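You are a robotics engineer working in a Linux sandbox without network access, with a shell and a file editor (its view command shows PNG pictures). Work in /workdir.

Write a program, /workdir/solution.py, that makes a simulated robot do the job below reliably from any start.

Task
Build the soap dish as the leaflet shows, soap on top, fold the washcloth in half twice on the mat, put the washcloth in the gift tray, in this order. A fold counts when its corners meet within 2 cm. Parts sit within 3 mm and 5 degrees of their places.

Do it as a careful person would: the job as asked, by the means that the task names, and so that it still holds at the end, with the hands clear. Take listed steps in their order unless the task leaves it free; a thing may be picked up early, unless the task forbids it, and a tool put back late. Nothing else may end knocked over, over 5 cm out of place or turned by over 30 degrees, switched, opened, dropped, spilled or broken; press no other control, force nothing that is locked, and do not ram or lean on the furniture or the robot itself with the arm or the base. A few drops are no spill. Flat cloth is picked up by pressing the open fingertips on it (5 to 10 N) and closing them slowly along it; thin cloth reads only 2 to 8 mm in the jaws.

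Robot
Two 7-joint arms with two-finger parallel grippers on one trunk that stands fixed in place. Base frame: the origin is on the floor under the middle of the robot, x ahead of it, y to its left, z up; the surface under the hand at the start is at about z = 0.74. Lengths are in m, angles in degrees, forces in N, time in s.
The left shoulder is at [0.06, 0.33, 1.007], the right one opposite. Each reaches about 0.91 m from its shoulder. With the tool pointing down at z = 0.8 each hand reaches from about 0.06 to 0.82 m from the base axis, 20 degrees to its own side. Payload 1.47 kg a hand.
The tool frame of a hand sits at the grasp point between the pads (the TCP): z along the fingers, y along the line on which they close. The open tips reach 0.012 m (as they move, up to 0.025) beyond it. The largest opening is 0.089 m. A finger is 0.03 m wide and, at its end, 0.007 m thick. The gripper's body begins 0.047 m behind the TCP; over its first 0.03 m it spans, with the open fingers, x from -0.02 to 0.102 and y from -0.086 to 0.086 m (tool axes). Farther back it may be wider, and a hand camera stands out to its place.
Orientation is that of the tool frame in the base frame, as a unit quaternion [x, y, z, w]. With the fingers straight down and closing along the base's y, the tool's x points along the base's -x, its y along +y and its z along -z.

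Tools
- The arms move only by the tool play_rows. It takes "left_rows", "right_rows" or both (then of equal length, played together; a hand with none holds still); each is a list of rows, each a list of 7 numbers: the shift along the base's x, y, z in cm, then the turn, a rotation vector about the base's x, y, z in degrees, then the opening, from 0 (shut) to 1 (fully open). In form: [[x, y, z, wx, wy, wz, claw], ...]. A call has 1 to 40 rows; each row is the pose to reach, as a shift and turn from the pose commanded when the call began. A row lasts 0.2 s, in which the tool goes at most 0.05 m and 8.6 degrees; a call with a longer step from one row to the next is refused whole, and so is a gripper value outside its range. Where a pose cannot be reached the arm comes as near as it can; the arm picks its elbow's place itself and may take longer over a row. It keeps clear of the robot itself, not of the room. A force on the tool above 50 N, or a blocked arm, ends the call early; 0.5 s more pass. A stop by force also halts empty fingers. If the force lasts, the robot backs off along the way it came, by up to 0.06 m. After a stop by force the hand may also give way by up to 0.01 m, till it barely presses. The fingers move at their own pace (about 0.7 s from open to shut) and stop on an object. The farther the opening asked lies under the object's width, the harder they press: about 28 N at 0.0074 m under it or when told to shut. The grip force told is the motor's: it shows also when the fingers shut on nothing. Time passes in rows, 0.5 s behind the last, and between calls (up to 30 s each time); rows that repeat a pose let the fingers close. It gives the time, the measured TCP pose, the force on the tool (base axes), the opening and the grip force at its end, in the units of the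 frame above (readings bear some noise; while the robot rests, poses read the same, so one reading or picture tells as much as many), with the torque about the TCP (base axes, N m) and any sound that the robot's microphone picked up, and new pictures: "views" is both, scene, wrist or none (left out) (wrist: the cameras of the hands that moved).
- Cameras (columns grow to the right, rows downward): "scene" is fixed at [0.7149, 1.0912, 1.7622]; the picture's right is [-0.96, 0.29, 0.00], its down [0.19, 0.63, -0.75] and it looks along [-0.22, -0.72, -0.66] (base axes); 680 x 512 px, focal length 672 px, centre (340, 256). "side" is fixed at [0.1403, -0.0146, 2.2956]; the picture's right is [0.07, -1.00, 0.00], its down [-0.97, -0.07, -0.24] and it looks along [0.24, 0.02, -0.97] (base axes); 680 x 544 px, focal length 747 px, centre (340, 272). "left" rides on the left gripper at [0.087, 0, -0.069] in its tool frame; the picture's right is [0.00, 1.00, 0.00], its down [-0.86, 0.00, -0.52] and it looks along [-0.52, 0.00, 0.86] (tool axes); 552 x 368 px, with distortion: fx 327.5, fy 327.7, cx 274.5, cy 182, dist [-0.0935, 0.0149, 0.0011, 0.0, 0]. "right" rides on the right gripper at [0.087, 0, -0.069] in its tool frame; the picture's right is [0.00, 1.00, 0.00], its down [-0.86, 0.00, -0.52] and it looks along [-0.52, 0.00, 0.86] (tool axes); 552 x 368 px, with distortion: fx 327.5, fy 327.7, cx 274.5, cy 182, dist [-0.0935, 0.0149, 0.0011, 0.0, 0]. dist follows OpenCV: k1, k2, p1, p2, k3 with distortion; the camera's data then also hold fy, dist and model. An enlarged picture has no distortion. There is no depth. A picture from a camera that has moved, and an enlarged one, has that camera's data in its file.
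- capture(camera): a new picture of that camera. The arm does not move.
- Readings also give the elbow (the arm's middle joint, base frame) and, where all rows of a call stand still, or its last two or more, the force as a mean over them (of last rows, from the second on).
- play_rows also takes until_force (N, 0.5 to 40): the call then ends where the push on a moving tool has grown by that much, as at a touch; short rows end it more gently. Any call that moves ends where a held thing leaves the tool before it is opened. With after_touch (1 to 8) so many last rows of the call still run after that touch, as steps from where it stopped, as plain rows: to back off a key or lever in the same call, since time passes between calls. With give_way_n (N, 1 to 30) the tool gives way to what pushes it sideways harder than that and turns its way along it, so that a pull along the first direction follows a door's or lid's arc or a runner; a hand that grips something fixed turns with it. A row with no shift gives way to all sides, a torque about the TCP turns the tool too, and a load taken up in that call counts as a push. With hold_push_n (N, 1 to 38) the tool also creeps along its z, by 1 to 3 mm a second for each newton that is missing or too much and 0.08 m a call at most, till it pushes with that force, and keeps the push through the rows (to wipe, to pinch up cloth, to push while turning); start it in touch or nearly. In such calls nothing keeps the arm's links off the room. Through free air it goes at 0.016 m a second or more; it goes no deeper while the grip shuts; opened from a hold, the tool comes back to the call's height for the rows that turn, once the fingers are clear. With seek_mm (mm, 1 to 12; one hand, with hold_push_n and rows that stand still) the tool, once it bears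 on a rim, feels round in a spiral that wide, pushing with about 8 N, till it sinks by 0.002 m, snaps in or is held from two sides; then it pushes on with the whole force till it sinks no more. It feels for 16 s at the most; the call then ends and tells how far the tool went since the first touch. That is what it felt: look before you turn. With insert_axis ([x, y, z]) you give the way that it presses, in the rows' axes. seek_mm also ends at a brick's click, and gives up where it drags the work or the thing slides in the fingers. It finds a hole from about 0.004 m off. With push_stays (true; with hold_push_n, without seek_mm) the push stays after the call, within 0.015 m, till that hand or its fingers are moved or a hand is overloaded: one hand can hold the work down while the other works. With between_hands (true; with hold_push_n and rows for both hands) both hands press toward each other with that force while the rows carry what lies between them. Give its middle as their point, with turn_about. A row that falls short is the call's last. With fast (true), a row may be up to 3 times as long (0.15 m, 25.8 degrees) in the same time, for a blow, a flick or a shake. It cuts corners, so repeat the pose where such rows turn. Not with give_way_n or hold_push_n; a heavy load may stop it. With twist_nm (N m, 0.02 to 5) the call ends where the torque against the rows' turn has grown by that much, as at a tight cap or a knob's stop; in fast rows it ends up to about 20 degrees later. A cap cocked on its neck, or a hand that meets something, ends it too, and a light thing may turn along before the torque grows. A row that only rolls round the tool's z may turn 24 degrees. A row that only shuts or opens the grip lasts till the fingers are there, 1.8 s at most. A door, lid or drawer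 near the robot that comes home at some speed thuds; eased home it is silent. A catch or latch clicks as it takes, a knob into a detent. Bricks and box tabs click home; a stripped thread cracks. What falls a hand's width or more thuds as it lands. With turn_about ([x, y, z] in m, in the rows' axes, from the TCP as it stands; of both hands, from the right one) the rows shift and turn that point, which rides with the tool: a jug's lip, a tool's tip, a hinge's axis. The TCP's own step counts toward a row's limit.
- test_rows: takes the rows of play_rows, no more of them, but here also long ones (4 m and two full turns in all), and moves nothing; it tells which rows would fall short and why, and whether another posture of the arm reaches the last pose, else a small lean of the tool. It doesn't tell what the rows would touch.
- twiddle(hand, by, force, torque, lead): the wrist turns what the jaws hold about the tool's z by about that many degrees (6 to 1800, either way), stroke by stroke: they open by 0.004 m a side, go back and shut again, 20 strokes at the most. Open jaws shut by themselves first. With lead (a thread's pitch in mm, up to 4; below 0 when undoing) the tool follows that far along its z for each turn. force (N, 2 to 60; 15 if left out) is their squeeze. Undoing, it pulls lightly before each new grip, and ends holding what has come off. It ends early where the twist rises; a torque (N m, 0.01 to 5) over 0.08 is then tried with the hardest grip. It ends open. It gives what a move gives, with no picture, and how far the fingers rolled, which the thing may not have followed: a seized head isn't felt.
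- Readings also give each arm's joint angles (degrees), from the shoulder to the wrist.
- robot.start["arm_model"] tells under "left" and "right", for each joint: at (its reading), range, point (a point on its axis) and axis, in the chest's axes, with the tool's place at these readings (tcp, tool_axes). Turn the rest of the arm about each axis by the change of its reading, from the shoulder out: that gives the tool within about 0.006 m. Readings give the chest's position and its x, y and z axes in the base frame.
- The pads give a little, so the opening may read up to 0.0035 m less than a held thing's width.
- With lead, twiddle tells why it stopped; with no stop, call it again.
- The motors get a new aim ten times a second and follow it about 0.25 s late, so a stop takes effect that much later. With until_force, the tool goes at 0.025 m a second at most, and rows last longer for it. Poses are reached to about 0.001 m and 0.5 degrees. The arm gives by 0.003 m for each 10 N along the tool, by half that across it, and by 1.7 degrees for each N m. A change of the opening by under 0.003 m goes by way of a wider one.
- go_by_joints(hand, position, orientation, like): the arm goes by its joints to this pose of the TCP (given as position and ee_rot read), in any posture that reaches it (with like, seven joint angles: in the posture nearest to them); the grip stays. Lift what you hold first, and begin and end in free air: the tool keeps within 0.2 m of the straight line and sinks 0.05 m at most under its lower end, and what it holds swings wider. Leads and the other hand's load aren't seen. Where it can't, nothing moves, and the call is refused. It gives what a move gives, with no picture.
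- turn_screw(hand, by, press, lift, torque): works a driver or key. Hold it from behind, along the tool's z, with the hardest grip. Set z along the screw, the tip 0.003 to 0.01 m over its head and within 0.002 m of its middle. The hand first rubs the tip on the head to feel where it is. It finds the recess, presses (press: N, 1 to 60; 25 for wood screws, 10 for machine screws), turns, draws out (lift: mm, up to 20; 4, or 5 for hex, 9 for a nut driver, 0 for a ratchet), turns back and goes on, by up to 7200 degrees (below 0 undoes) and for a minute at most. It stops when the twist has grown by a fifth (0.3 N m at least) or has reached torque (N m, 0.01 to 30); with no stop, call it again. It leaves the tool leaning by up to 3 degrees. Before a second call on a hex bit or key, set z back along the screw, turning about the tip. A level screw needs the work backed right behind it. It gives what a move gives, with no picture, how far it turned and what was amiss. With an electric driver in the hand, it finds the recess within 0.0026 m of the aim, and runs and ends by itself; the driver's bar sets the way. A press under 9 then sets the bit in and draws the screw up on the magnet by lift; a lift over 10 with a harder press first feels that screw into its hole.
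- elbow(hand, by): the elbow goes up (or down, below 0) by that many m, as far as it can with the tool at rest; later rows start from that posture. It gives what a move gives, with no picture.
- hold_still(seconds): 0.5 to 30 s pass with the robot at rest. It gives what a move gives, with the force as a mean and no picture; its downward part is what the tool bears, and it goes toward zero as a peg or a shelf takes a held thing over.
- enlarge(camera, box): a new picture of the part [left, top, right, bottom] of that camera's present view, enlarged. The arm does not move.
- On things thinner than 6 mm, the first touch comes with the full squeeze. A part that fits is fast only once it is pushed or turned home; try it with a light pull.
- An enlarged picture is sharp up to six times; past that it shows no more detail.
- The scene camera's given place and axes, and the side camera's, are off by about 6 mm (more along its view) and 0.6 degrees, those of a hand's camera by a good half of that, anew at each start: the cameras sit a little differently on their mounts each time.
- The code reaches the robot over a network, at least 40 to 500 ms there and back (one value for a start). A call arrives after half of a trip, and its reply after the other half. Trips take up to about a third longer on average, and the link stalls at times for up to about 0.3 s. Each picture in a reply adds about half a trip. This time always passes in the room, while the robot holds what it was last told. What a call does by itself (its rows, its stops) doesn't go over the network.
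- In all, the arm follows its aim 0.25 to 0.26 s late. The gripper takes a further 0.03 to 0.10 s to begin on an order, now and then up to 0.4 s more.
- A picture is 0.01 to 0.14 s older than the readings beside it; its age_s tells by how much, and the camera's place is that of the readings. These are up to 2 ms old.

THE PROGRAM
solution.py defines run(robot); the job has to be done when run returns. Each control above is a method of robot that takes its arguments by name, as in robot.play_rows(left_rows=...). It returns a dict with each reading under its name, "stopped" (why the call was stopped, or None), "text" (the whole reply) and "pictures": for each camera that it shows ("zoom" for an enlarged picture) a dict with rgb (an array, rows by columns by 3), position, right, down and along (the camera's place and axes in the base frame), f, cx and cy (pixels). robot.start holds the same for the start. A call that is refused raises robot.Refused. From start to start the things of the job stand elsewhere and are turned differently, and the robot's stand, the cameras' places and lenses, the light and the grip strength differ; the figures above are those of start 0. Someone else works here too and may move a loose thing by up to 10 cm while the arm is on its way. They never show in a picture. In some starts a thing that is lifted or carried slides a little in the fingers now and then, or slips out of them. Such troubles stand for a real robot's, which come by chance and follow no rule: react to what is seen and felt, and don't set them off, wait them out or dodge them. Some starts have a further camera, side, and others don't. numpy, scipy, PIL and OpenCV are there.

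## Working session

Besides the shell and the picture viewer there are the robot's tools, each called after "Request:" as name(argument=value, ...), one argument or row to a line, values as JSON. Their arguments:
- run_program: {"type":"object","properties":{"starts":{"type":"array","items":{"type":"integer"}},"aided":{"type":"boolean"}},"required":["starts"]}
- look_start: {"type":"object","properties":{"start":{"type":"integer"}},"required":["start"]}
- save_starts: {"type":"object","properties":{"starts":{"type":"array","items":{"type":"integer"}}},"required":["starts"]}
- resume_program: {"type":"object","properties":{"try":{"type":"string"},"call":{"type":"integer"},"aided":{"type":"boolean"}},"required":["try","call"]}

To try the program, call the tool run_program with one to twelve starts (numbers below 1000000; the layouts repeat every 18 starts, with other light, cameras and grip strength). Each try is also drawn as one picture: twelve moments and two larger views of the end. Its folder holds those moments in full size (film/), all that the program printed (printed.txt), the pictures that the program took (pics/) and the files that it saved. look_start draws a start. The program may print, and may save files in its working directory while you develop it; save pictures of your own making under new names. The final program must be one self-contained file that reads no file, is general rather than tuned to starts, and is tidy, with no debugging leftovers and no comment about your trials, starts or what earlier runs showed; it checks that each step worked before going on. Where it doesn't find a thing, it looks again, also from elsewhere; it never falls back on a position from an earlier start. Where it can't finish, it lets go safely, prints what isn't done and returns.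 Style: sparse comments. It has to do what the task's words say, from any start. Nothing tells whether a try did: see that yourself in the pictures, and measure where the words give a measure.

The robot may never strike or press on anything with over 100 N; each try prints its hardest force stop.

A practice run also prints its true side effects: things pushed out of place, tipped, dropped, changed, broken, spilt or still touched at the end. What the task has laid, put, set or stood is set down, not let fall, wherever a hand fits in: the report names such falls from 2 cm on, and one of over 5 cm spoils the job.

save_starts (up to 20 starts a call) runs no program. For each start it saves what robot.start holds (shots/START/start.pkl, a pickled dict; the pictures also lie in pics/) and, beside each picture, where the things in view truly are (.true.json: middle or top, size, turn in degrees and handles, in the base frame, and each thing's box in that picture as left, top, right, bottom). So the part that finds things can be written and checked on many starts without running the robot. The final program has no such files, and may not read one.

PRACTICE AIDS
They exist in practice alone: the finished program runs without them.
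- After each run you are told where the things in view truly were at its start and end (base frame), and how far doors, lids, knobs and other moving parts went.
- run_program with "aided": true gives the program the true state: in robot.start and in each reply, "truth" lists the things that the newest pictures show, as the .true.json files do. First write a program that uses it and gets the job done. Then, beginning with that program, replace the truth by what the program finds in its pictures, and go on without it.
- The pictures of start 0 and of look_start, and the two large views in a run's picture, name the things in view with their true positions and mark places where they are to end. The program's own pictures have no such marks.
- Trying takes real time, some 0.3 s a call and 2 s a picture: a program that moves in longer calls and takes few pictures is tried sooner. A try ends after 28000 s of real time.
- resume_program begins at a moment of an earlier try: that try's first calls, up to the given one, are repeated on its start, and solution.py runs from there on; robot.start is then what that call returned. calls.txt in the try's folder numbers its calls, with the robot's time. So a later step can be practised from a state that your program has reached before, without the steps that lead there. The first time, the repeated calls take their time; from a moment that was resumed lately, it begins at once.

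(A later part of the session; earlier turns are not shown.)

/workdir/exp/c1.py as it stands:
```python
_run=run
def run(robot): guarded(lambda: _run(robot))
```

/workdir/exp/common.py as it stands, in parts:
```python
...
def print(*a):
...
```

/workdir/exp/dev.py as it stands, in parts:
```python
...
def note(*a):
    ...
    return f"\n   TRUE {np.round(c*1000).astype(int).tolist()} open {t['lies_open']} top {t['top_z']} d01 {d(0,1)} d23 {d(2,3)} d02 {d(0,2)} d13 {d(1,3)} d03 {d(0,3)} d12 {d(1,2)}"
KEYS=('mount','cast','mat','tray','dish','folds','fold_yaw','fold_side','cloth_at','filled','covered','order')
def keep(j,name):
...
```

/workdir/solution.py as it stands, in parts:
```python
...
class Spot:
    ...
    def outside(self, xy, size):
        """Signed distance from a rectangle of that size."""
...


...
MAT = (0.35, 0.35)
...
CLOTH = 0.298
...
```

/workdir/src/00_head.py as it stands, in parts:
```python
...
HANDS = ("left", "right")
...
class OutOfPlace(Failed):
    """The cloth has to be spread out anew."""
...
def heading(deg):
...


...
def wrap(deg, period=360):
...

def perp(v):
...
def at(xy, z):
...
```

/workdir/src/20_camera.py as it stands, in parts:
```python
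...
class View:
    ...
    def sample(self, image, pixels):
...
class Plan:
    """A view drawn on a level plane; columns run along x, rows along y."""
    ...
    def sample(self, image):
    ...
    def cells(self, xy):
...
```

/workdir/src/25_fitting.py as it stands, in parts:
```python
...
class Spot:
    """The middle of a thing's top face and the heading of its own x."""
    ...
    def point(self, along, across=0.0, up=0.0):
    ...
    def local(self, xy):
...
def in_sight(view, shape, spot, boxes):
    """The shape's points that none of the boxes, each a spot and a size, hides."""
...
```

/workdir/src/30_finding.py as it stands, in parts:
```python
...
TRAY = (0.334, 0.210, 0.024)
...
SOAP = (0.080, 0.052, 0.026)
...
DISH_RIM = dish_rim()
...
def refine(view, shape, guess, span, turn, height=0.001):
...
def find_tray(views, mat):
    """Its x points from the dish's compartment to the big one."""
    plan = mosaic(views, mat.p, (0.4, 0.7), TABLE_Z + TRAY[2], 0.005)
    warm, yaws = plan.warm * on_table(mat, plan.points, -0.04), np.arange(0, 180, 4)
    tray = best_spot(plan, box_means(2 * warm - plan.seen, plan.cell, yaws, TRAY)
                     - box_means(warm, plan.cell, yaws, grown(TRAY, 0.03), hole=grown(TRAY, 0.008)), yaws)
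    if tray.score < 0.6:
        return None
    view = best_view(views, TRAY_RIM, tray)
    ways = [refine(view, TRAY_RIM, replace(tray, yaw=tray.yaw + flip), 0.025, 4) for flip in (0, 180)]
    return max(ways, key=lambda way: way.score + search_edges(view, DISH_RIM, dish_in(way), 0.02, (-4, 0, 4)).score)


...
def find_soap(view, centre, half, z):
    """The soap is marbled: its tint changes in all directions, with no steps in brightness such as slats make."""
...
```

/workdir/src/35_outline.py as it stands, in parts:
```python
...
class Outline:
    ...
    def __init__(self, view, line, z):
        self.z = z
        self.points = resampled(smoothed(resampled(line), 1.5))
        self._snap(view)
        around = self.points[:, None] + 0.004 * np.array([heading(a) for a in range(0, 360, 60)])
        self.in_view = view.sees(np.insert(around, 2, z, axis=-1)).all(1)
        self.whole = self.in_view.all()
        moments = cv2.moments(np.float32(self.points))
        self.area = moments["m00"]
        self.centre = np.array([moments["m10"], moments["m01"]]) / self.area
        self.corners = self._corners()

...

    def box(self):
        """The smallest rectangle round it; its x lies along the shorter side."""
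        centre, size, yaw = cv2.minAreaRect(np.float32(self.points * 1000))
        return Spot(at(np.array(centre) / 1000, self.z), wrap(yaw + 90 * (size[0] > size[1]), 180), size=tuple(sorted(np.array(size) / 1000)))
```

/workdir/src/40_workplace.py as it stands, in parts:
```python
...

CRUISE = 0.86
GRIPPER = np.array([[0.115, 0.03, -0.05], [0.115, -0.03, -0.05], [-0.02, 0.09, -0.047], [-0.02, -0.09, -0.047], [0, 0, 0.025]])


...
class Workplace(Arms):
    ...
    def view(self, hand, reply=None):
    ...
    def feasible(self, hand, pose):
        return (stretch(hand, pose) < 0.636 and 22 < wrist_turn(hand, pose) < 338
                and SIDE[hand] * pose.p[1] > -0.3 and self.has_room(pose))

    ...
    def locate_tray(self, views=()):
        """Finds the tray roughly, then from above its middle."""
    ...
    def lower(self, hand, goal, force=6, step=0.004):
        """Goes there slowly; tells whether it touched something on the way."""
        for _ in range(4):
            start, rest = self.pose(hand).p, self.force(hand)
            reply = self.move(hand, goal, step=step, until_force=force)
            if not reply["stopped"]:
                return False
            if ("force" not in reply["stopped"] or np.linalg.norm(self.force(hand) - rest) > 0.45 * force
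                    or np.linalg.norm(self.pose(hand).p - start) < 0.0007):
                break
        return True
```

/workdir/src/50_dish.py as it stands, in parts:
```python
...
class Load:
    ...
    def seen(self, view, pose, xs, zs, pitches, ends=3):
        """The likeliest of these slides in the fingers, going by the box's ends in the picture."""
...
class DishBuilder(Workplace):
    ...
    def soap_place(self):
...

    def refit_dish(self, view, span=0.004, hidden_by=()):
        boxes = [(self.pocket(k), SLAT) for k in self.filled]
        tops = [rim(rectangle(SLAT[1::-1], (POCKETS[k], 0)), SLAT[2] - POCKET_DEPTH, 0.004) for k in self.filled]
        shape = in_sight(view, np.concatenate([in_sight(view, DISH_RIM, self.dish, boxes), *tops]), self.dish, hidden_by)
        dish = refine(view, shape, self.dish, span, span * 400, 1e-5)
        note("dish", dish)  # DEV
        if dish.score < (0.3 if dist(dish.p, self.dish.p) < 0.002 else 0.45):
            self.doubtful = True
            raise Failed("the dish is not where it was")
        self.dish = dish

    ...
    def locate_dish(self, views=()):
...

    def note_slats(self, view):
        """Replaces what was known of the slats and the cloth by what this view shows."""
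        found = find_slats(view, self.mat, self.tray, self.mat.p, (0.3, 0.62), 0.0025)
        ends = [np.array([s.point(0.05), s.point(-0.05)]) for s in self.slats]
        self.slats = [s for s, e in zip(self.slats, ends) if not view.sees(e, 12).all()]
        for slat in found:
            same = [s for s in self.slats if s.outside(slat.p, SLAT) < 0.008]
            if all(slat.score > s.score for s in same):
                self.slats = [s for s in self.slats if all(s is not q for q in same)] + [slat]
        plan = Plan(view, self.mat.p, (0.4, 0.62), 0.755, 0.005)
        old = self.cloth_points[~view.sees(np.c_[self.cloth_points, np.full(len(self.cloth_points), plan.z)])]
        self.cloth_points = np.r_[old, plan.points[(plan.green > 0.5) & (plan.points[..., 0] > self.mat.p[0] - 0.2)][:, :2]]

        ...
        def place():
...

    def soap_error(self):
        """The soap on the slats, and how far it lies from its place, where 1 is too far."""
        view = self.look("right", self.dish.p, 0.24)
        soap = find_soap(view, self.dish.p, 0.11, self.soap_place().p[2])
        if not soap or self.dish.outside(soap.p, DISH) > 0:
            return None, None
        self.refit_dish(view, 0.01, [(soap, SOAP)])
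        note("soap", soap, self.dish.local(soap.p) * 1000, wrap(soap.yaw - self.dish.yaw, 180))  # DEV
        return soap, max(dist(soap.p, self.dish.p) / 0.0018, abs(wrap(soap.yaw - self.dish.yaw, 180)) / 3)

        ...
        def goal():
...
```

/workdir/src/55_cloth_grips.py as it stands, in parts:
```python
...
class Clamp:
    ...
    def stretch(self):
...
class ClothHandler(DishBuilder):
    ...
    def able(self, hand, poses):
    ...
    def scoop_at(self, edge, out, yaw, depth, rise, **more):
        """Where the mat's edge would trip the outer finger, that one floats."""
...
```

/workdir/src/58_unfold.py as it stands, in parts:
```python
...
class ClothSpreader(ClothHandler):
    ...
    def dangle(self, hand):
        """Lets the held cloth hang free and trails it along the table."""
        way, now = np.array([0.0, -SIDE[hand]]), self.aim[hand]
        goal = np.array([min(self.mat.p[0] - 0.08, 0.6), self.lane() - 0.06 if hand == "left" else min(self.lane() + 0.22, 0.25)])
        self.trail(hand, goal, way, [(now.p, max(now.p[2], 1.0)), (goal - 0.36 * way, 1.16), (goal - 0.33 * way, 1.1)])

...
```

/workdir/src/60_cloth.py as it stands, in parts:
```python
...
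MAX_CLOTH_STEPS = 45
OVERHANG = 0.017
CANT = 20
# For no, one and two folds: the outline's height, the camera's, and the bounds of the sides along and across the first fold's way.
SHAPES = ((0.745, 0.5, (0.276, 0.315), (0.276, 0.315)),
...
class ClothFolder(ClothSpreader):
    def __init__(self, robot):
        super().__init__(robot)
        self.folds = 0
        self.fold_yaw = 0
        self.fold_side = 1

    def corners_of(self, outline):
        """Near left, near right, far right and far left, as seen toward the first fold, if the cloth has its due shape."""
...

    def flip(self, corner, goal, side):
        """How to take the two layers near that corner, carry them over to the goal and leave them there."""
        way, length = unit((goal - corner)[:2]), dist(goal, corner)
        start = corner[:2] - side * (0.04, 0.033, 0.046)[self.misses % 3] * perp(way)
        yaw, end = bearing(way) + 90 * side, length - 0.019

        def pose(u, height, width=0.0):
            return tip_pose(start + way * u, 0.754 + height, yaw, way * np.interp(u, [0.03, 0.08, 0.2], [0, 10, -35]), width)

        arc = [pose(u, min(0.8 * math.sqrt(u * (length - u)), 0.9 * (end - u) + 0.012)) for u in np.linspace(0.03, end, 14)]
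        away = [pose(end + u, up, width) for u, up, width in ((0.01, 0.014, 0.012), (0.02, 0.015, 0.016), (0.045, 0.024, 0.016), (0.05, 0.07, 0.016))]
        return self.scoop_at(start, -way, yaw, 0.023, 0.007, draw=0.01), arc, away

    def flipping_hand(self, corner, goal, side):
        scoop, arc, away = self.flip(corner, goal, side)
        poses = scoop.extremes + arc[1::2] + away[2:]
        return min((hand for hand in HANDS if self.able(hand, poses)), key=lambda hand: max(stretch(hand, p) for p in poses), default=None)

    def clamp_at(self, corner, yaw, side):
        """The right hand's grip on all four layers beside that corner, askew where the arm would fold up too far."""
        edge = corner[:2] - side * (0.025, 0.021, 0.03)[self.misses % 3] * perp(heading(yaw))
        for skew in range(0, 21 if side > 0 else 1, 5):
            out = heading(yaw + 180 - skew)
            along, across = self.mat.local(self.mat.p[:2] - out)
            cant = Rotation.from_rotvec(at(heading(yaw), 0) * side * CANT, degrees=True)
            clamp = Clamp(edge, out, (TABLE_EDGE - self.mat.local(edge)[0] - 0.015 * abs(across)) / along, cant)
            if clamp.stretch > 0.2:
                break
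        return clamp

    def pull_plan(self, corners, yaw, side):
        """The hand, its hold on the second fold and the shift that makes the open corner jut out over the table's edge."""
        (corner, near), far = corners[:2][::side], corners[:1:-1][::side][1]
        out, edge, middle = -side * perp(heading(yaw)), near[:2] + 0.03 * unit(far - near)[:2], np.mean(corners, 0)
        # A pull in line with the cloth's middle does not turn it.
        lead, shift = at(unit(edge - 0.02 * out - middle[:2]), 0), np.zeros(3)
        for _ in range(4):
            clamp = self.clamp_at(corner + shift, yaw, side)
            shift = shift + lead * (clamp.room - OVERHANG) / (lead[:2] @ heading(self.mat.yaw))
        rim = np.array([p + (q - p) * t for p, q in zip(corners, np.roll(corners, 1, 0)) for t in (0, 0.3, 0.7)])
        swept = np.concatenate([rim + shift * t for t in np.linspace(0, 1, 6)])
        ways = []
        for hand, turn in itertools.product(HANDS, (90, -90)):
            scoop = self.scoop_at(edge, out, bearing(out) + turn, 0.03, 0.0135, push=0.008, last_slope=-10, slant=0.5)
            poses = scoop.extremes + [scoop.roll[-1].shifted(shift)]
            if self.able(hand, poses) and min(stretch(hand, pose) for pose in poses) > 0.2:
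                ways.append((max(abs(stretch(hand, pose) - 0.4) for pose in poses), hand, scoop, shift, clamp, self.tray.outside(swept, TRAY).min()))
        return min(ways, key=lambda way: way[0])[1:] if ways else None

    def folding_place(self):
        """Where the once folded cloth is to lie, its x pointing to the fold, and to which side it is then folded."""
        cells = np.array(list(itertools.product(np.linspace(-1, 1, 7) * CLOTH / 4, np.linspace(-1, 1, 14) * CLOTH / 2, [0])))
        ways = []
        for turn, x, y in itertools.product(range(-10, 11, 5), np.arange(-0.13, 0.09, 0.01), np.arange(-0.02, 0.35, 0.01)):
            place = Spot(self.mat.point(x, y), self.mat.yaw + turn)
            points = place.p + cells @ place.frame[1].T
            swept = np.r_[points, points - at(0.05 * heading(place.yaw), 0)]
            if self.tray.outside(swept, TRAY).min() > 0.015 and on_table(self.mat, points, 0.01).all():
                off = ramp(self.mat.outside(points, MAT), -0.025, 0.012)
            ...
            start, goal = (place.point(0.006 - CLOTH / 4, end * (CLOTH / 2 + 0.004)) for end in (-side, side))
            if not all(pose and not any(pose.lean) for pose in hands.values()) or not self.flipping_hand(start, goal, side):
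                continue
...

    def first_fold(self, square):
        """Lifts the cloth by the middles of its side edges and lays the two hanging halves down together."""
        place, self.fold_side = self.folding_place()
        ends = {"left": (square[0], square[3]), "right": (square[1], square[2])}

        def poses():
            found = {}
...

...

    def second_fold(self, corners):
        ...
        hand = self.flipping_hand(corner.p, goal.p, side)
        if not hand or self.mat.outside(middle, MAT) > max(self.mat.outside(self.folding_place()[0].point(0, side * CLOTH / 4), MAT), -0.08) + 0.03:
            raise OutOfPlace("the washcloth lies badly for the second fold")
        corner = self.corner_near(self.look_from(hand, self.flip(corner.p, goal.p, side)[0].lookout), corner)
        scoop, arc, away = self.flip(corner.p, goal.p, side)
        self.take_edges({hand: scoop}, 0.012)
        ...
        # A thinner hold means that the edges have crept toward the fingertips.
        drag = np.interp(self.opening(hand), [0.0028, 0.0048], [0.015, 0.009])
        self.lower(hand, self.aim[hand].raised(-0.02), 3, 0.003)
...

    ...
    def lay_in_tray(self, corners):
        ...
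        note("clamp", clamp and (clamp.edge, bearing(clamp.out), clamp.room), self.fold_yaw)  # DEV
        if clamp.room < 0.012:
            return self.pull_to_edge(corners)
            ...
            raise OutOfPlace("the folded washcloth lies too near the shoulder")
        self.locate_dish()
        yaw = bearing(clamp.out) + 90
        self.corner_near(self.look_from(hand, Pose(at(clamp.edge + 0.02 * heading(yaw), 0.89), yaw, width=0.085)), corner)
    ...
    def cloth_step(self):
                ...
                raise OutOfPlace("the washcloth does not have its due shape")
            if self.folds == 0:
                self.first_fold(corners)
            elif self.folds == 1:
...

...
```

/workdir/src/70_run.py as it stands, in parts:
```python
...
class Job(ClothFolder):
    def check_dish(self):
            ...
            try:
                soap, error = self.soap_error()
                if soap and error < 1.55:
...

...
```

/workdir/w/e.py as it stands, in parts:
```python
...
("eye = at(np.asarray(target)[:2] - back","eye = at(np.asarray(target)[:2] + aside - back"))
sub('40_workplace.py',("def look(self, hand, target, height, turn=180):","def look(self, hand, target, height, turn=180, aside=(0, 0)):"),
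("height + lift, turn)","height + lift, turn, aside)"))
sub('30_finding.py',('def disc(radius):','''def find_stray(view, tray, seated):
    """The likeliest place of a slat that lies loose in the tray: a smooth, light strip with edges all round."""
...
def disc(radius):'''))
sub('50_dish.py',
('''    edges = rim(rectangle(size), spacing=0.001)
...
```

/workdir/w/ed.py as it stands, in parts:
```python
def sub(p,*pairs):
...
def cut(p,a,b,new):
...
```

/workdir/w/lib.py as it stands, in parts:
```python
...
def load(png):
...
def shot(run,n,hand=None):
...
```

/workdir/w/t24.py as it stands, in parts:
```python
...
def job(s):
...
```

View /workdir/w/a.png

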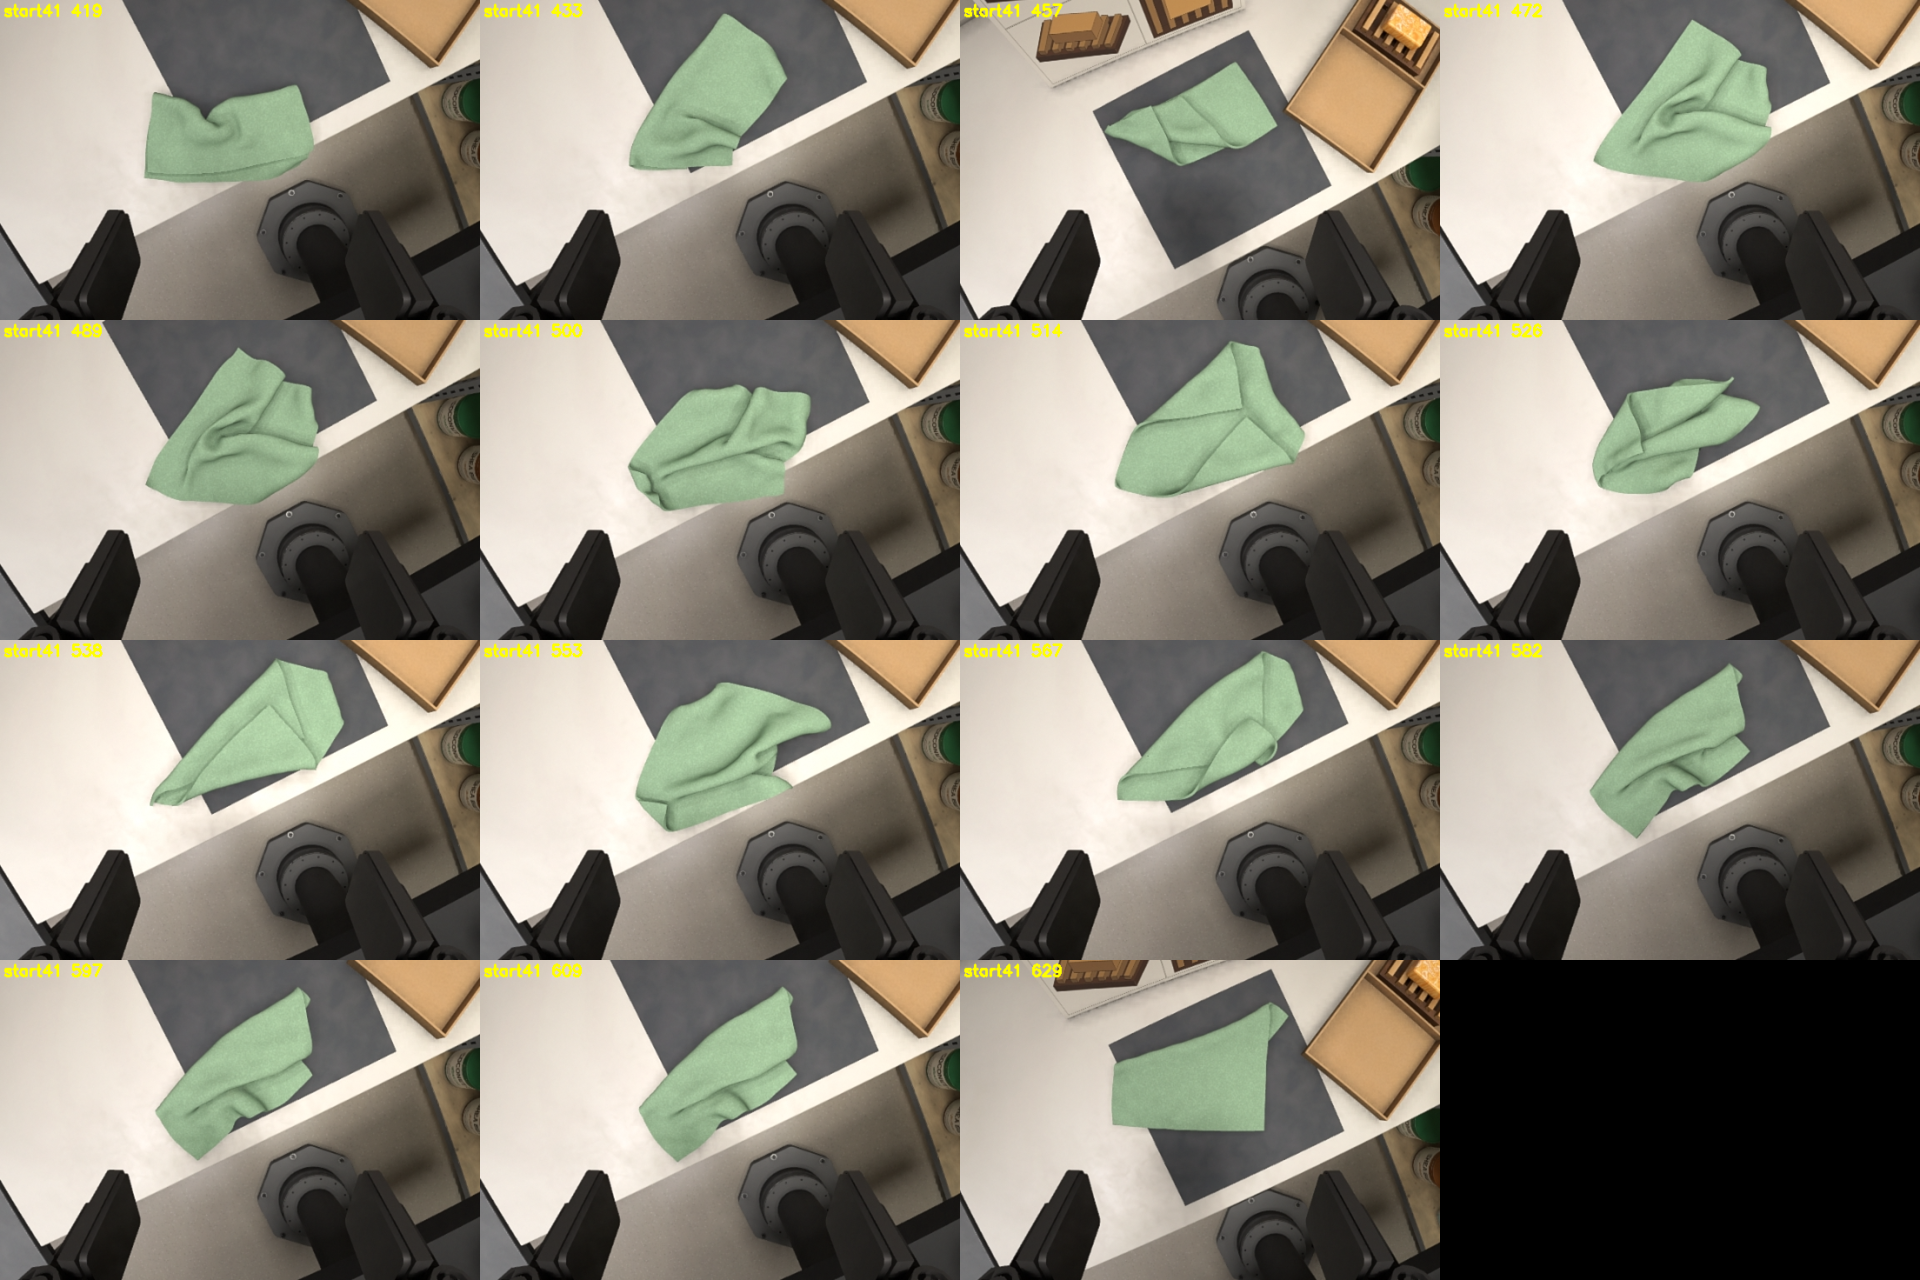

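```bash
cd /workdir && python3 - <<'E'
exec(open('/workdir/w/ed.py').read())
sub('35_outline.py',('''        self.z = z
''','''        self.view, self.z = view, z
'''),('''    def box(self):''','''    def inset_at(self, corner):
        """How far inside the outline the edge of an upper layer runs near that corner; it shows as a thin dark line."""
        plan = Plan(self.view, corner.p, 0.1, self.z + 0.004)
        inside = cv2.fillPoly(np.zeros(plan.seen.shape, np.uint8), [np.int32(plan.cells(self.points).round())], 1)
        depth = ndimage.distance_transform_edt(inside) * plan.cell
        near = (depth > 0.006) & (np.linalg.norm(plan.points - corner.p, axis=-1) < 0.065)
        shade, gap = plan.sample(self.view.log[..., 1]), 1.6 * np.linalg.norm(self.view.origin - corner.p) / self.view.k[0, 0]
        dark = np.zeros(near.sum())
        for way in map(heading, range(0, 180, 6)):
            line = plan.points[near][:, None, :2] + np.linspace(-0.012, 0.012, 13)[:, None] * way
            left, middle, right = (self.view.sample(shade, plan.cells(line + k * gap * perp(way))) for k in (-1, 0, 1))
            bend = left + right - 2 * middle
            dark = np.maximum(dark, np.minimum(bend[:, :7].mean(1), bend[:, 6:].mean(1)))
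        return float(np.sort(np.r_[np.zeros(4), depth[near][dark > 0.05]])[-4])

    def box(self):'''))
sub('60_cloth.py',('OVERHANG = 0.017','OVERHANG = 0.021'),
 ('''            shift = shift + lead * (clamp.room - OVERHANG) / (lead[:2] @ heading(self.mat.yaw))
''','''            shift = shift + lead * (clamp.room - OVERHANG) / (lead[:2] @ heading(self.mat.yaw))
        shift = shift + at(HITCH_SHIFT * out, 0)
'''),('CANT = 20\n','HITCH_SHIFT = 0.012\nCANT = 20\n'),('slant=0.5','slant=0.45'),
 ('clamp.room < 0.012','clamp.room < 0.0095'),
 ('[0.015, 0.009]','[0.014, 0.007]'),
 ('''    def flipping_hand(self, corner, goal, side):
        scoop, arc, away = self.flip(corner, goal, side)
        poses = scoop.extremes + arc[1::2] + away[2:]
        return min((hand for hand in HANDS if self.able(hand, poses)), key=lambda hand: max(stretch(hand, p) for p in poses), default=None)
''','''    def flipping_hand(self, corner, goal, side, spare=0.0):
        scoop, arc, away = self.flip(corner, goal, side)
        poses = scoop.extremes + arc[1::2] + away[2:3]
        reach = {hand: max(stretch(hand, pose) for pose in poses) for hand in HANDS}
        return min((hand for hand in HANDS if reach[hand] + spare < REACH and self.able(hand, poses)), key=reach.get, default=None)
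'''),('self.flipping_hand(start, goal, side)','self.flipping_hand(start, goal, side, 0.013)'),
 ('''            if self.folds == 0:
                self.first_fold''','''            if not self.corners_meet(outline, corners):
                raise OutOfPlace("the washcloth's corners do not meet")
            if self.folds == 0:
                self.first_fold'''),
 ('''    def flip(self''','''    def corners_meet(self, outline, corners):
        if self.folds == 2:
            note("inset", outline.inset_at(corners[self.fold_side < 0]))  # DEV
            return outline.inset_at(corners[self.fold_side < 0]) < 0.0185
        note("inset", [outline.inset_at(corner) for corner in corners[:2 * self.folds]])  # DEV
        return all(outline.inset_at(corner) < 0.014 for corner in corners[:2 * self.folds])

    def flip(self'''),
 ('''        self.locate_dish()
''','''        self.follow_tray()
'''))
sub('40_workplace.py',('stretch(hand, pose) < 0.636','stretch(hand, pose) < REACH'),('CRUISE = 0.86\n','CRUISE = 0.86\nREACH = 0.636\n'))
sub('50_dish.py',('''    def note_slats(self, view):''','''    def follow_tray(self):
        """Finds the tray anew; the dish has gone along with it."""
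        former = self.tray
        self.locate_tray()
        self.dish = replace(self.dish, p=at(self.tray.point(*former.local(self.dish.p)), self.dish.p[2]),
                            yaw=self.dish.yaw + wrap(self.tray.yaw - former.yaw))

    def note_slats(self, view):'''),
 ('def soap_error(self):','def soap_error(self, span=0.01):'),('self.refit_dish(view, 0.01, [(soap, SOAP)])','self.refit_dish(view, span, [(soap, SOAP)])'))
sub('70_run.py',('for _ in range(4):','for span in (0.01, 0.022, 0.022, 0.022):'),('self.soap_error()','self.soap_error(span)'))
sub('30_finding.py',('2 * warm - plan.seen, plan.cell, yaws, TRAY','2 * warm + 1.4 * plan.green - plan.seen, plan.cell, yaws, TRAY'))
sub('58_unfold.py',('min(self.mat.p[0] - 0.08, 0.6)','min(self.mat.p[0] - 0.07, 0.63)'))
E
grep -n "def mosaic" -A14 src/30_finding.py; python3 w/t24.py | cut -c1-200; cat > w/t34.py <<'E'
exec(open('/workdir/w/t24.py').read().split("if __name__")[0])
import time
run='/workdir/runs/080_start36'; j,T=job(0)
st=pickle.load(open(run+'/state430.pkl','rb'))
for k,v in st.items(): setattr(j,k,Spot(**v) if k in('mat','tray','dish') else v)
for n in (434,435,430): print(n,find_tray([shot(run,n)],j.mat))
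v=shot(run,431); soap=find_soap(v,j.dish.p,0.11,j.soap_place().p[2]); print(j.dish)
t=time.time(); j.refit_dish(v,0.022,[(soap,SOAP)]); print(j.dish,time.time()-t)
# false trays: views of the flat cloth
for r,n in (('080_start44',185),('080_start44',197),('080_start41',629),('080_start41',457)):
    st=pickle.load(open(f'/workdir/runs/{r}/state{n}.pkl','rb')); print(r,n,find_tray([shot('/workdir/runs/'+r,n)],Spot(**st['mat'])),st['tray']['p'])
E
python3 w/t34.py
```

```text
36:def mosaic(views, centre, half, z, cell):
37-    plan, *others = [Plan(view, centre, half, z, cell) for view in views]
38-    count = np.maximum(np.sum([p.seen for p in (plan, *others)], 0), 1)
39-    for name in ("warm", "green", "pale", "dark"):
40-        setattr(plan, name, sum(getattr(p, name) for p in (plan, *others)) / count)
41-    plan.seen = np.any([p.seen for p in (plan, *others)], 0)
42-    return plan
43-
44-
45-def best_spot(plan, scores, yaws):
46-    k, row, col = np.unravel_index(scores.argmax(), scores.shape)
47-    return Spot(at(plan.xy([col, row]), plan.z), float(yaws[k]), float(scores.max()))
48-
49-
50-def refine(view, shape, guess, span, turn, height=0.001):
0 mat [ 0.56 -0.04] 0 tray [-0.01 -0.37] -15 place [-0.07  0.  ] 0 -1 off [ -30  -26 -171  -26  -26  -26] right pull right -180 [-0.1   0.13] clamp [ 0.32 -0.04] 180 0.29 lay 165 1.1
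1 mat [ 0.61 -0.04] 0 tray [ 0.01 -0.27] 42 place [-0.08  0.03] 0 -1 off [ -20  -20 -145  -56    4    4] right pull left -180 [-0.09  0.12] clamp [ 0.37 -0.03] 180 0.32 lay -138 1.0
2 mat [ 0.56 -0.04] 0 tray [-0.03 -0.34] -176 place [-0.07  0.  ] 0 -1 off [ -30  -26 -171  -26  -26  -26] right pull right -180 [-0.1   0.13] clamp [ 0.32 -0.04] 180 0.29 lay 94 1.1
3 mat [ 0.66 -0.09] 0 tray [-0.04 -0.38] -107 place [-0.06  0.01] -5 -1 off [ -41  -28 -161  -30  -10  -23] right pull right 175 [-0.1   0.16] clamp [ 0.42 -0.05] 175 0.33 lay 163 1.2
4 mat [0.56 0.01] 0 tray [ 0.   -0.36] 136 place [-0.07  0.  ] 0 -1 off [ -30  -26 -171  -26  -26  -26] right pull right -180 [-0.1   0.13] clamp [0.32 0.01] 180 0.34 lay 136 1.1
5 mat [ 0.71 -0.04] 0 tray [-0.02 -0.35] 117 place [-0.09  0.19] -10 -1 off [  28   14    2 -132  175  149] left pull left 170 [-0.06  0.12] clamp [0.47 0.15] 170 0.55 lay 117 8.7
6 mat [ 0.61 -0.09] 0 tray [-0.   -0.24] -18 place [-0.07  0.18] -10 -1 off [  18   -6   -8 -152  165  139] left pull left 170 [-0.08  0.15] clamp [0.37 0.12] 170 0.5 lay 72 6.7
7 mat [ 0.56 -0.14] 0 tray [-0.02 -0.24] 176 place [0.01 0.07] -5 -1 off [-99 -98 -91 -90  50  37] right pull right 175 [-0.17  0.26] clamp [0.32 0.06] 175 0.41 lay 86 2.5
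8 mat [ 0.51 -0.04] 0 tray [-0.   -0.37] -57 place [-0.05  0.01] -10 -1 off [ -52  -26 -152  -25   -5  -31] right pull right 170 [-0.1   0.19] clamp [0.27 0.04] 170 0.4 lay 123 1.4
9 mat [0.56 0.06] 0 tray [ 0.   -0.34] -58 place [-0.06  0.02] -10 -1 off [ -42  -16 -162  -35    5  -21] left pull left 170 [-0.09  0.17] clamp [0.32 0.13] 170 0.5 lay 122 1.4
10 mat [0.51 0.01] 0 tray [-0.01 -0.36] 8 place [-0.07  0.  ] 0 -1 off [ -30  -26 -171  -26  -26  -26] right pull right -180 [-0.1   0.13] clamp [0.27 0.01] 180 0.34 lay 98 0.9
11 mat [ 0.66 -0.14] 0 tray [-0.05 -0.39] 93 place [-0.07  0.  ] 0 -1 off [ -30  -26 -171  -26  -26  -26] right pull right -180 [-0.1   0.13] clamp [ 0.42 -0.14] 180 0.24 lay -177 0.9
12 mat [ 0.61 -0.19] 0 tray [-0.02 -0.1 ] -122 place [-0.1   0.26] -10 -1 off [ 98  24  72 -75 245 219] left pull left 170 [-0.05  0.1 ] clamp [0.37 0.05] 170 0.43 lay 148 1.5
13 mat [ 0.51 -0.09] 0 tray [-0.01 -0.39] 74 place [-0.07  0.  ] 0 -1 off [ -30  -26 -171  -26  -26  -26] right pull right -180 [-0.1   0.13] clamp [ 0.27 -0.09] 180 0.24 lay 164 1.0
14 mat [ 0.51 -0.29] 0 tray [-0.09 -0.36] -87 place [0.02 0.04] 0 -1 off [-120  -66  -81  -66   14   14] right pull right -180 [-0.19  0.24] clamp [ 0.27 -0.14] 180 0.19 lay 93 4.2
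15 mat [0.61 0.01] 0 tray [-0.01 -0.35] 14 place [-0.07 -0.01] 0 1 off [ -30  -30 -165  -36  -16  -16] left pull right 0 [-0.1  -0.13] clamp [0.37 0.  ] 180 0.23 lay 104 1.8
16 mat [ 0.51 -0.09] 0 tray [-0.   -0.24] -82 place [-0.06  0.12] -5 -1 off [ -41  -28  -61 -140  100   87] right pull right 175 [-0.1   0.16] clamp [0.27 0.06] 175 0.4 lay 98 1.1
17 mat [0.56 0.01] 0 tray [ 0.03 -0.28] -13 place [-0.05  0.06] -10 -1 off [ -52  -26 -128  -75   45   19] left pull left 170 [-0.1   0.19] clamp [0.32 0.14] 170 0.51 lay 77 3.4
434 Spot(p=array([ 0.5487978 , -0.41014725,  0.76555829]), yaw=np.float64(344.54086686154284), score=0.8235262036323547, size=None)
435 None
430 Spot(p=array([ 0.5487405 , -0.41021493,  0.76544453]), yaw=np.float64(344.5403463252791), score=0.8308214545249939, size=None)
Spot(p=array([ 0.4516576 , -0.38304751,  0.76061673]), yaw=np.float64(434.5369138753228), score=0.0, size=None)
Spot(p=array([ 0.45612016, -0.37010812,  0.76061677]), yaw=np.float64(433.5457670428397), score=0.5817524194717407, size=None) 0.17289996147155762
080_start44 185 None [ 0.50792838 -0.41397218  0.76114158]
080_start44 197 None [ 0.50792838 -0.41397218  0.76114158]
080_start41 629 Spot(p=array([ 0.69553334, -0.390379  ,  0.76453676]), yaw=np.float64(117.61181336240432), score=0.8423196077346802, size=None) [ 0.69275159 -0.39383516  0.76447084]
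080_start41 457 Spot(p=array([ 0.69524439, -0.39051583,  0.76464771]), yaw=np.float64(117.57168798711331), score=0.8088974952697754, size=None) [ 0.69275159 -0.39383516  0.76447084]
```

```bash
cd /workdir && python3 - <<'E'
exec(open('/workdir/w/ed.py').read())
sub('60_cloth.py',('def flip(self, corner, goal, side):','def flip(self, hand, corner, goal, side):'),
('''        return self.scoop_at(start, -way, yaw, 0.023, 0.007, draw=0.01), arc, away
''','''        scoops = [self.scoop_at(start, -way, yaw, 0.023, 0.007, draw=0.01, pitch=pitch) for pitch in (0, 4, -4, 8, -8)]
        return next((scoop for scoop in scoops if self.able(hand, scoop.extremes)), scoops[0]), arc, away
'''),
('self.flipping_hand(start, goal, side, 0.013)','self.flipping_hand(start, goal, side, with_ease=True)'),
('self.flip(corner.p, goal.p, side)[0].lookout','self.flip(hand, corner.p, goal.p, side)[0].lookout'),
('arc, away = self.flip(corner.p, goal.p, side)','arc, away = self.flip(hand, corner.p, goal.p, side)'))
cut('60_cloth.py','    def flipping_hand','    def clamp_at','''    def flipping_hand(self, corner, goal, side, with_ease=False):
        reach = {}
        for hand in HANDS:
            scoop, arc, away = self.flip(hand, corner, goal, side)
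            poses = scoop.extremes + arc[1::2] + away[2:] * with_ease
            if self.able(hand, poses) and not (with_ease and scoop.pitch):
                reach[hand] = max(stretch(hand, pose) for pose in poses) + abs(scoop.pitch)
        return min(reach, key=reach.get, default=None)

''')
sub('40_workplace.py',('stretch(hand, pose) < REACH','stretch(hand, pose) < 0.636'),('REACH = 0.636\n',''))
sub('50_dish.py',('def soap_error(self, span=0.01):','def soap_error(self):'),('self.refit_dish(view, span, [(soap, SOAP)])','self.refit_dish(view, 0.01, soap)'),
 ('def refit_dish(self, view, span=0.004, hidden_by=()):\n','def refit_dish(self, view, span=0.004, soap=None):\n        """Soap on the slats hides a part of them, and gives a second guess at their middle."""\n'),
 ('''        shape = in_sight(view, np.concatenate([in_sight(view, DISH_RIM, self.dish, boxes), *tops]), self.dish, hidden_by)
        dish = refine(view, shape, self.dish, span, span * 400, 1e-5)
''','''        shape = np.concatenate([in_sight(view, DISH_RIM, self.dish, boxes), *tops])
        guesses = [self.dish] + ([replace(self.dish, p=at(soap.p, self.dish.p[2]))] if soap else [])
        dish = max((refine(view, in_sight(view, shape, guess, [(soap, SOAP)] if soap else ()), guess, span, span * 400, 1e-5)
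                    for guess in guesses), key=lambda fit: fit.score)
'''))
sub('70_run.py',('for span in (0.01, 0.022, 0.022, 0.022):','for _ in range(4):'),('self.soap_error(span)','self.soap_error()'))
E
grep -n "refit_dish" src/*.py; sed -i 's/j.refit_dish(v,0.022,\[(soap,SOAP)\])/j.refit_dish(v,0.01,soap)/' w/t34.py; python3 w/t34.py | sed -n 4,5p; python3 w/t24.py 1 5 6 12 14 15| cut -c1-200; sed -i 's/^    scoop,arc,away=j.flip(corner.*/    h=j.flipping_hand(corner.p,goal.p,side); print(q["run"],q["n"],h,j.flip(h,corner.p,goal.p,side)[0].pitch); continue/' w/t33.py; python3 w/t33.py; python3 build.py exp/dev.py exp/c1.py && python3 w/undef.py
```

```text
src/50_dish.py:92:    def refit_dish(self, view, span=0.004, soap=None):
src/50_dish.py:122:            self.refit_dish(view, 0.015)
src/50_dish.py:372:            self.refit_dish(view, hidden_by=[(load.spot(self.pose(hand)), load.size)])
src/50_dish.py:384:        self.refit_dish(view)
src/50_dish.py:430:        self.refit_dish(view, 0.01, soap)
src/50_dish.py:456:        self.refit_dish(view, hidden_by=[(load.spot(self.pose(hand)), load.size)])
Spot(p=array([ 0.4516576 , -0.38304751,  0.76061673]), yaw=np.float64(434.5369138753228), score=0.0, size=None)
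Spot(p=array([ 0.44863467, -0.39522946,  0.76061699]), yaw=np.float64(433.4037597971467), score=0.7777615189552307, size=None) 0.2523152828216553
1 mat [ 0.61 -0.04] 0 tray [ 0.01 -0.27] 42 place [-0.07  0.04] 0 -1 off [ -30  -30 -135  -66   14   14] right pull left -180 [-0.1   0.13] clamp [ 0.37 -0.  ] 180 0.34 lay -138 0.9
5 mat [ 0.71 -0.04] 0 tray [-0.02 -0.35] 117 place [-0.12  0.01] 0 -1 off [  20   20 -130  -36   20  -16] right pull left -180 [-0.05  0.07] clamp [ 0.47 -0.1 ] 180 0.31 lay -153 16.7
6 mat [ 0.61 -0.09] 0 tray [-0.   -0.24] -18 place [-0.1   0.08] -10 -1 off [  -2   24 -108  -95   65   39] right pull left 170 [-0.05  0.1 ] clamp [ 0.37 -0.03] 170 0.35 lay 72 28.3
12 mat [ 0.61 -0.19] 0 tray [-0.02 -0.1 ] -122 place [-0.09  0.26] -10 -1 off [ 98  14  72 -75 245 219] left pull left 170 [-0.06  0.12] clamp [0.37 0.07] 170 0.45 lay 148 4.3
14 mat [ 0.51 -0.29] 0 tray [-0.09 -0.36] -87 place [0.02 0.04] 0 -1 off [-120  -66  -81  -66   14   14] right pull right -180 [-0.19  0.24] clamp [ 0.27 -0.14] 180 0.19 lay 93 12.8
15 mat [0.61 0.01] 0 tray [-0.01 -0.35] 14 place [-0.07  0.  ] 0 1 off [ -30  -26 -171  -26  -26  -26] left pull right 0 [-0.1  -0.13] clamp [0.37 0.01] 180 0.24 lay 104 5.7
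080_start41 324 right -4
080_start41 350 right 0
080_start48 387 left 0
080_start48 413 left 0
2236 lines
undefined {}
self attrs set()
unused ['load_state', 'save_state', 'variant'] ['T0']
```

```bash
cd /workdir && python3 - <<'E'
exec(open('/workdir/w/ed.py').read())
sub('50_dish.py',('def refit_dish(self, view, span=0.004, soap=None):\n        """Soap on the slats hides a part of them, and gives a second guess at their middle."""\n','def refit_dish(self, view, span=0.004, hidden_by=(), or_at=()):\n'),
('''([replace(self.dish, p=at(soap.p, self.dish.p[2]))] if soap else [])''','''[replace(self.dish, p=at(xy, self.dish.p[2])) for xy in or_at]'''),
('''in_sight(view, shape, guess, [(soap, SOAP)] if soap else ()), guess, span, span * 400, 1e-5)
                    for guess in guesses), key=lambda fit: fit.score)''','''in_sight(view, shape, guess, hidden_by), guess, span, span * 400, 1e-5) for guess in guesses),
                   key=lambda fit: fit.score)'''),
('self.refit_dish(view, 0.01, soap)','self.refit_dish(view, 0.01, [(soap, SOAP)], or_at=[soap.p])'))
sub('60_cloth.py',('def flip(self, hand, corner, goal, side):','def flip(self, hand, corner, goal, side, pitches=(0, 4, -4, 8, -8)):'),
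('for pitch in (0, 4, -4, 8, -8)]','for pitch in pitches]'),
('''self.flip(hand, corner, goal, side)
            poses''','''self.flip(hand, corner, goal, side, [0]) if with_ease else self.flip(hand, corner, goal, side)
            poses'''),
(' and not (with_ease and scoop.pitch)',''),
('''        place, self.fold_side = self.folding_place()
''','''        place, self.fold_side = self.folding_place()
        self.off_mat = max(self.mat.outside(place.point(0, self.fold_side * CLOTH / 4), MAT), -0.08)
'''),
('max(self.mat.outside(self.folding_place()[0].point(0, side * CLOTH / 4), MAT), -0.08) + 0.03','self.off_mat + 0.03'),
('''        self.fold_side = 1
''','''        self.fold_side = 1
        self.off_mat = 0.0
'''))
E
sed -i "s/'covered','order')/'covered','order','off_mat')/" exp/dev.py
sed -i 's/j.refit_dish(v,0.01,soap)/j.refit_dish(v,0.01,[(soap,SOAP)],[soap.p])/' w/t34.py; python3 w/t34.py | sed -n 5p; python3 w/t24.py 6 | cut -c1-200; python3 build.py exp/dev.py exp/c1.py && python3 w/undef.py; sed -n '/^class ClothFolder/,/def flip(/p' solution.py | head -50; python3 - <<'E'
exec(open('/workdir/w/lib.py').read())
D=pickle.load(open('/workdir/w/folds.pkl','rb'))
bad=[]
for q in D:
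    j=ClothFolder.__new__(ClothFolder); j.fold_yaw=q['yaw']; j.folds=q['folds']; j.fold_side=q['side']; q['outline'].view=q['view']
    c=j.corners_of(q['outline'])
    if c and not j.corners_meet(q['outline'],c): bad.append((q['run'][-2:],q['n'],q['txt'][-14:]))
print(bad)
E
```

```text
Spot(p=array([ 0.44863467, -0.39522946,  0.76061699]), yaw=np.float64(433.4037597971467), score=0.7777615189552307, size=None) 0.23203444480895996
6 mat [ 0.61 -0.09] 0 tray [-0.   -0.24] -18 place [-0.1   0.08] -10 -1 off [  -2   24 -108  -95   65   39] right pull left 170 [-0.05  0.1 ] clamp [ 0.37 -0.03] 170 0.35 lay 72 19.1
2237 lines
undefined {}
self attrs set()
unused ['save_state', 'load_state', 'variant'] ['T0']
class ClothFolder(ClothSpreader):
    def __init__(self, robot):
        super().__init__(robot)
        self.folds = 0
        self.fold_yaw = 0
        self.fold_side = 1
        self.off_mat = 0.0

    def corners_of(self, outline):
        """Near left, near right, far right and far left, as seen toward the first fold, if the cloth has its due shape."""
        box = outline.box()
        turn = wrap(box.yaw - self.fold_yaw, 90)
        size = box.size if abs(wrap(box.yaw - self.fold_yaw - turn, 180)) < 45 else box.size[::-1]
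        box = replace(box, yaw=self.fold_yaw + turn)
        corners = [outline.nearest(box.point(*xy), 0.04) for xy in np.roll(rectangle(size), -1, 0)]
        if not all(corners):
            return None
        sides = [dist(corners[i - 1].p, corners[i].p) for i in range(4)]
        note("sides", self.folds, np.round(sides, 3), outline.area / np.prod(size))  # DEV
        if not all(low < side < high for side, (low, high) in zip(sides, SHAPES[self.folds][2:] * 2)) or outline.area < 0.8 * np.prod(size):
            return None
        self.fold_yaw = box.yaw
        return corners

    def corners_meet(self, outline, corners):
        if self.folds == 2:
            note("inset", outline.inset_at(corners[self.fold_side < 0]))  # DEV
            return outline.inset_at(corners[self.fold_side < 0]) < 0.0185
        note("inset", [outline.inset_at(corner) for corner in corners[:2 * self.folds]])  # DEV
        return all(outline.inset_at(corner) < 0.014 for corner in corners[:2 * self.folds])

    def flip(self, hand, corner, goal, side, pitches=(0, 4, -4, 8, -8)):
[('25', 430, '] xy 16 xyz 21'), ('29', 348, '] xy 22 xyz 30'), ('29', 356, '] xy 26 xyz 36'), ('38', 407, '] xy 23 xyz 26'), ('38', 421, '] xy 33 xyz 34'), ('44', 197, ' (-4,6) (29,9)'), ('44', 214, '] xy 37 xyz 38'), ('48', 320, '] xy 24 xyz 30'), ('48', 333, '] xy 28 xyz 33'), ('48', 442, '] xy 26 xyz 31'), ('48', 455, '] xy 29 xyz 33'), ('52', 202, '] xy 49 xyz 52')]
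```

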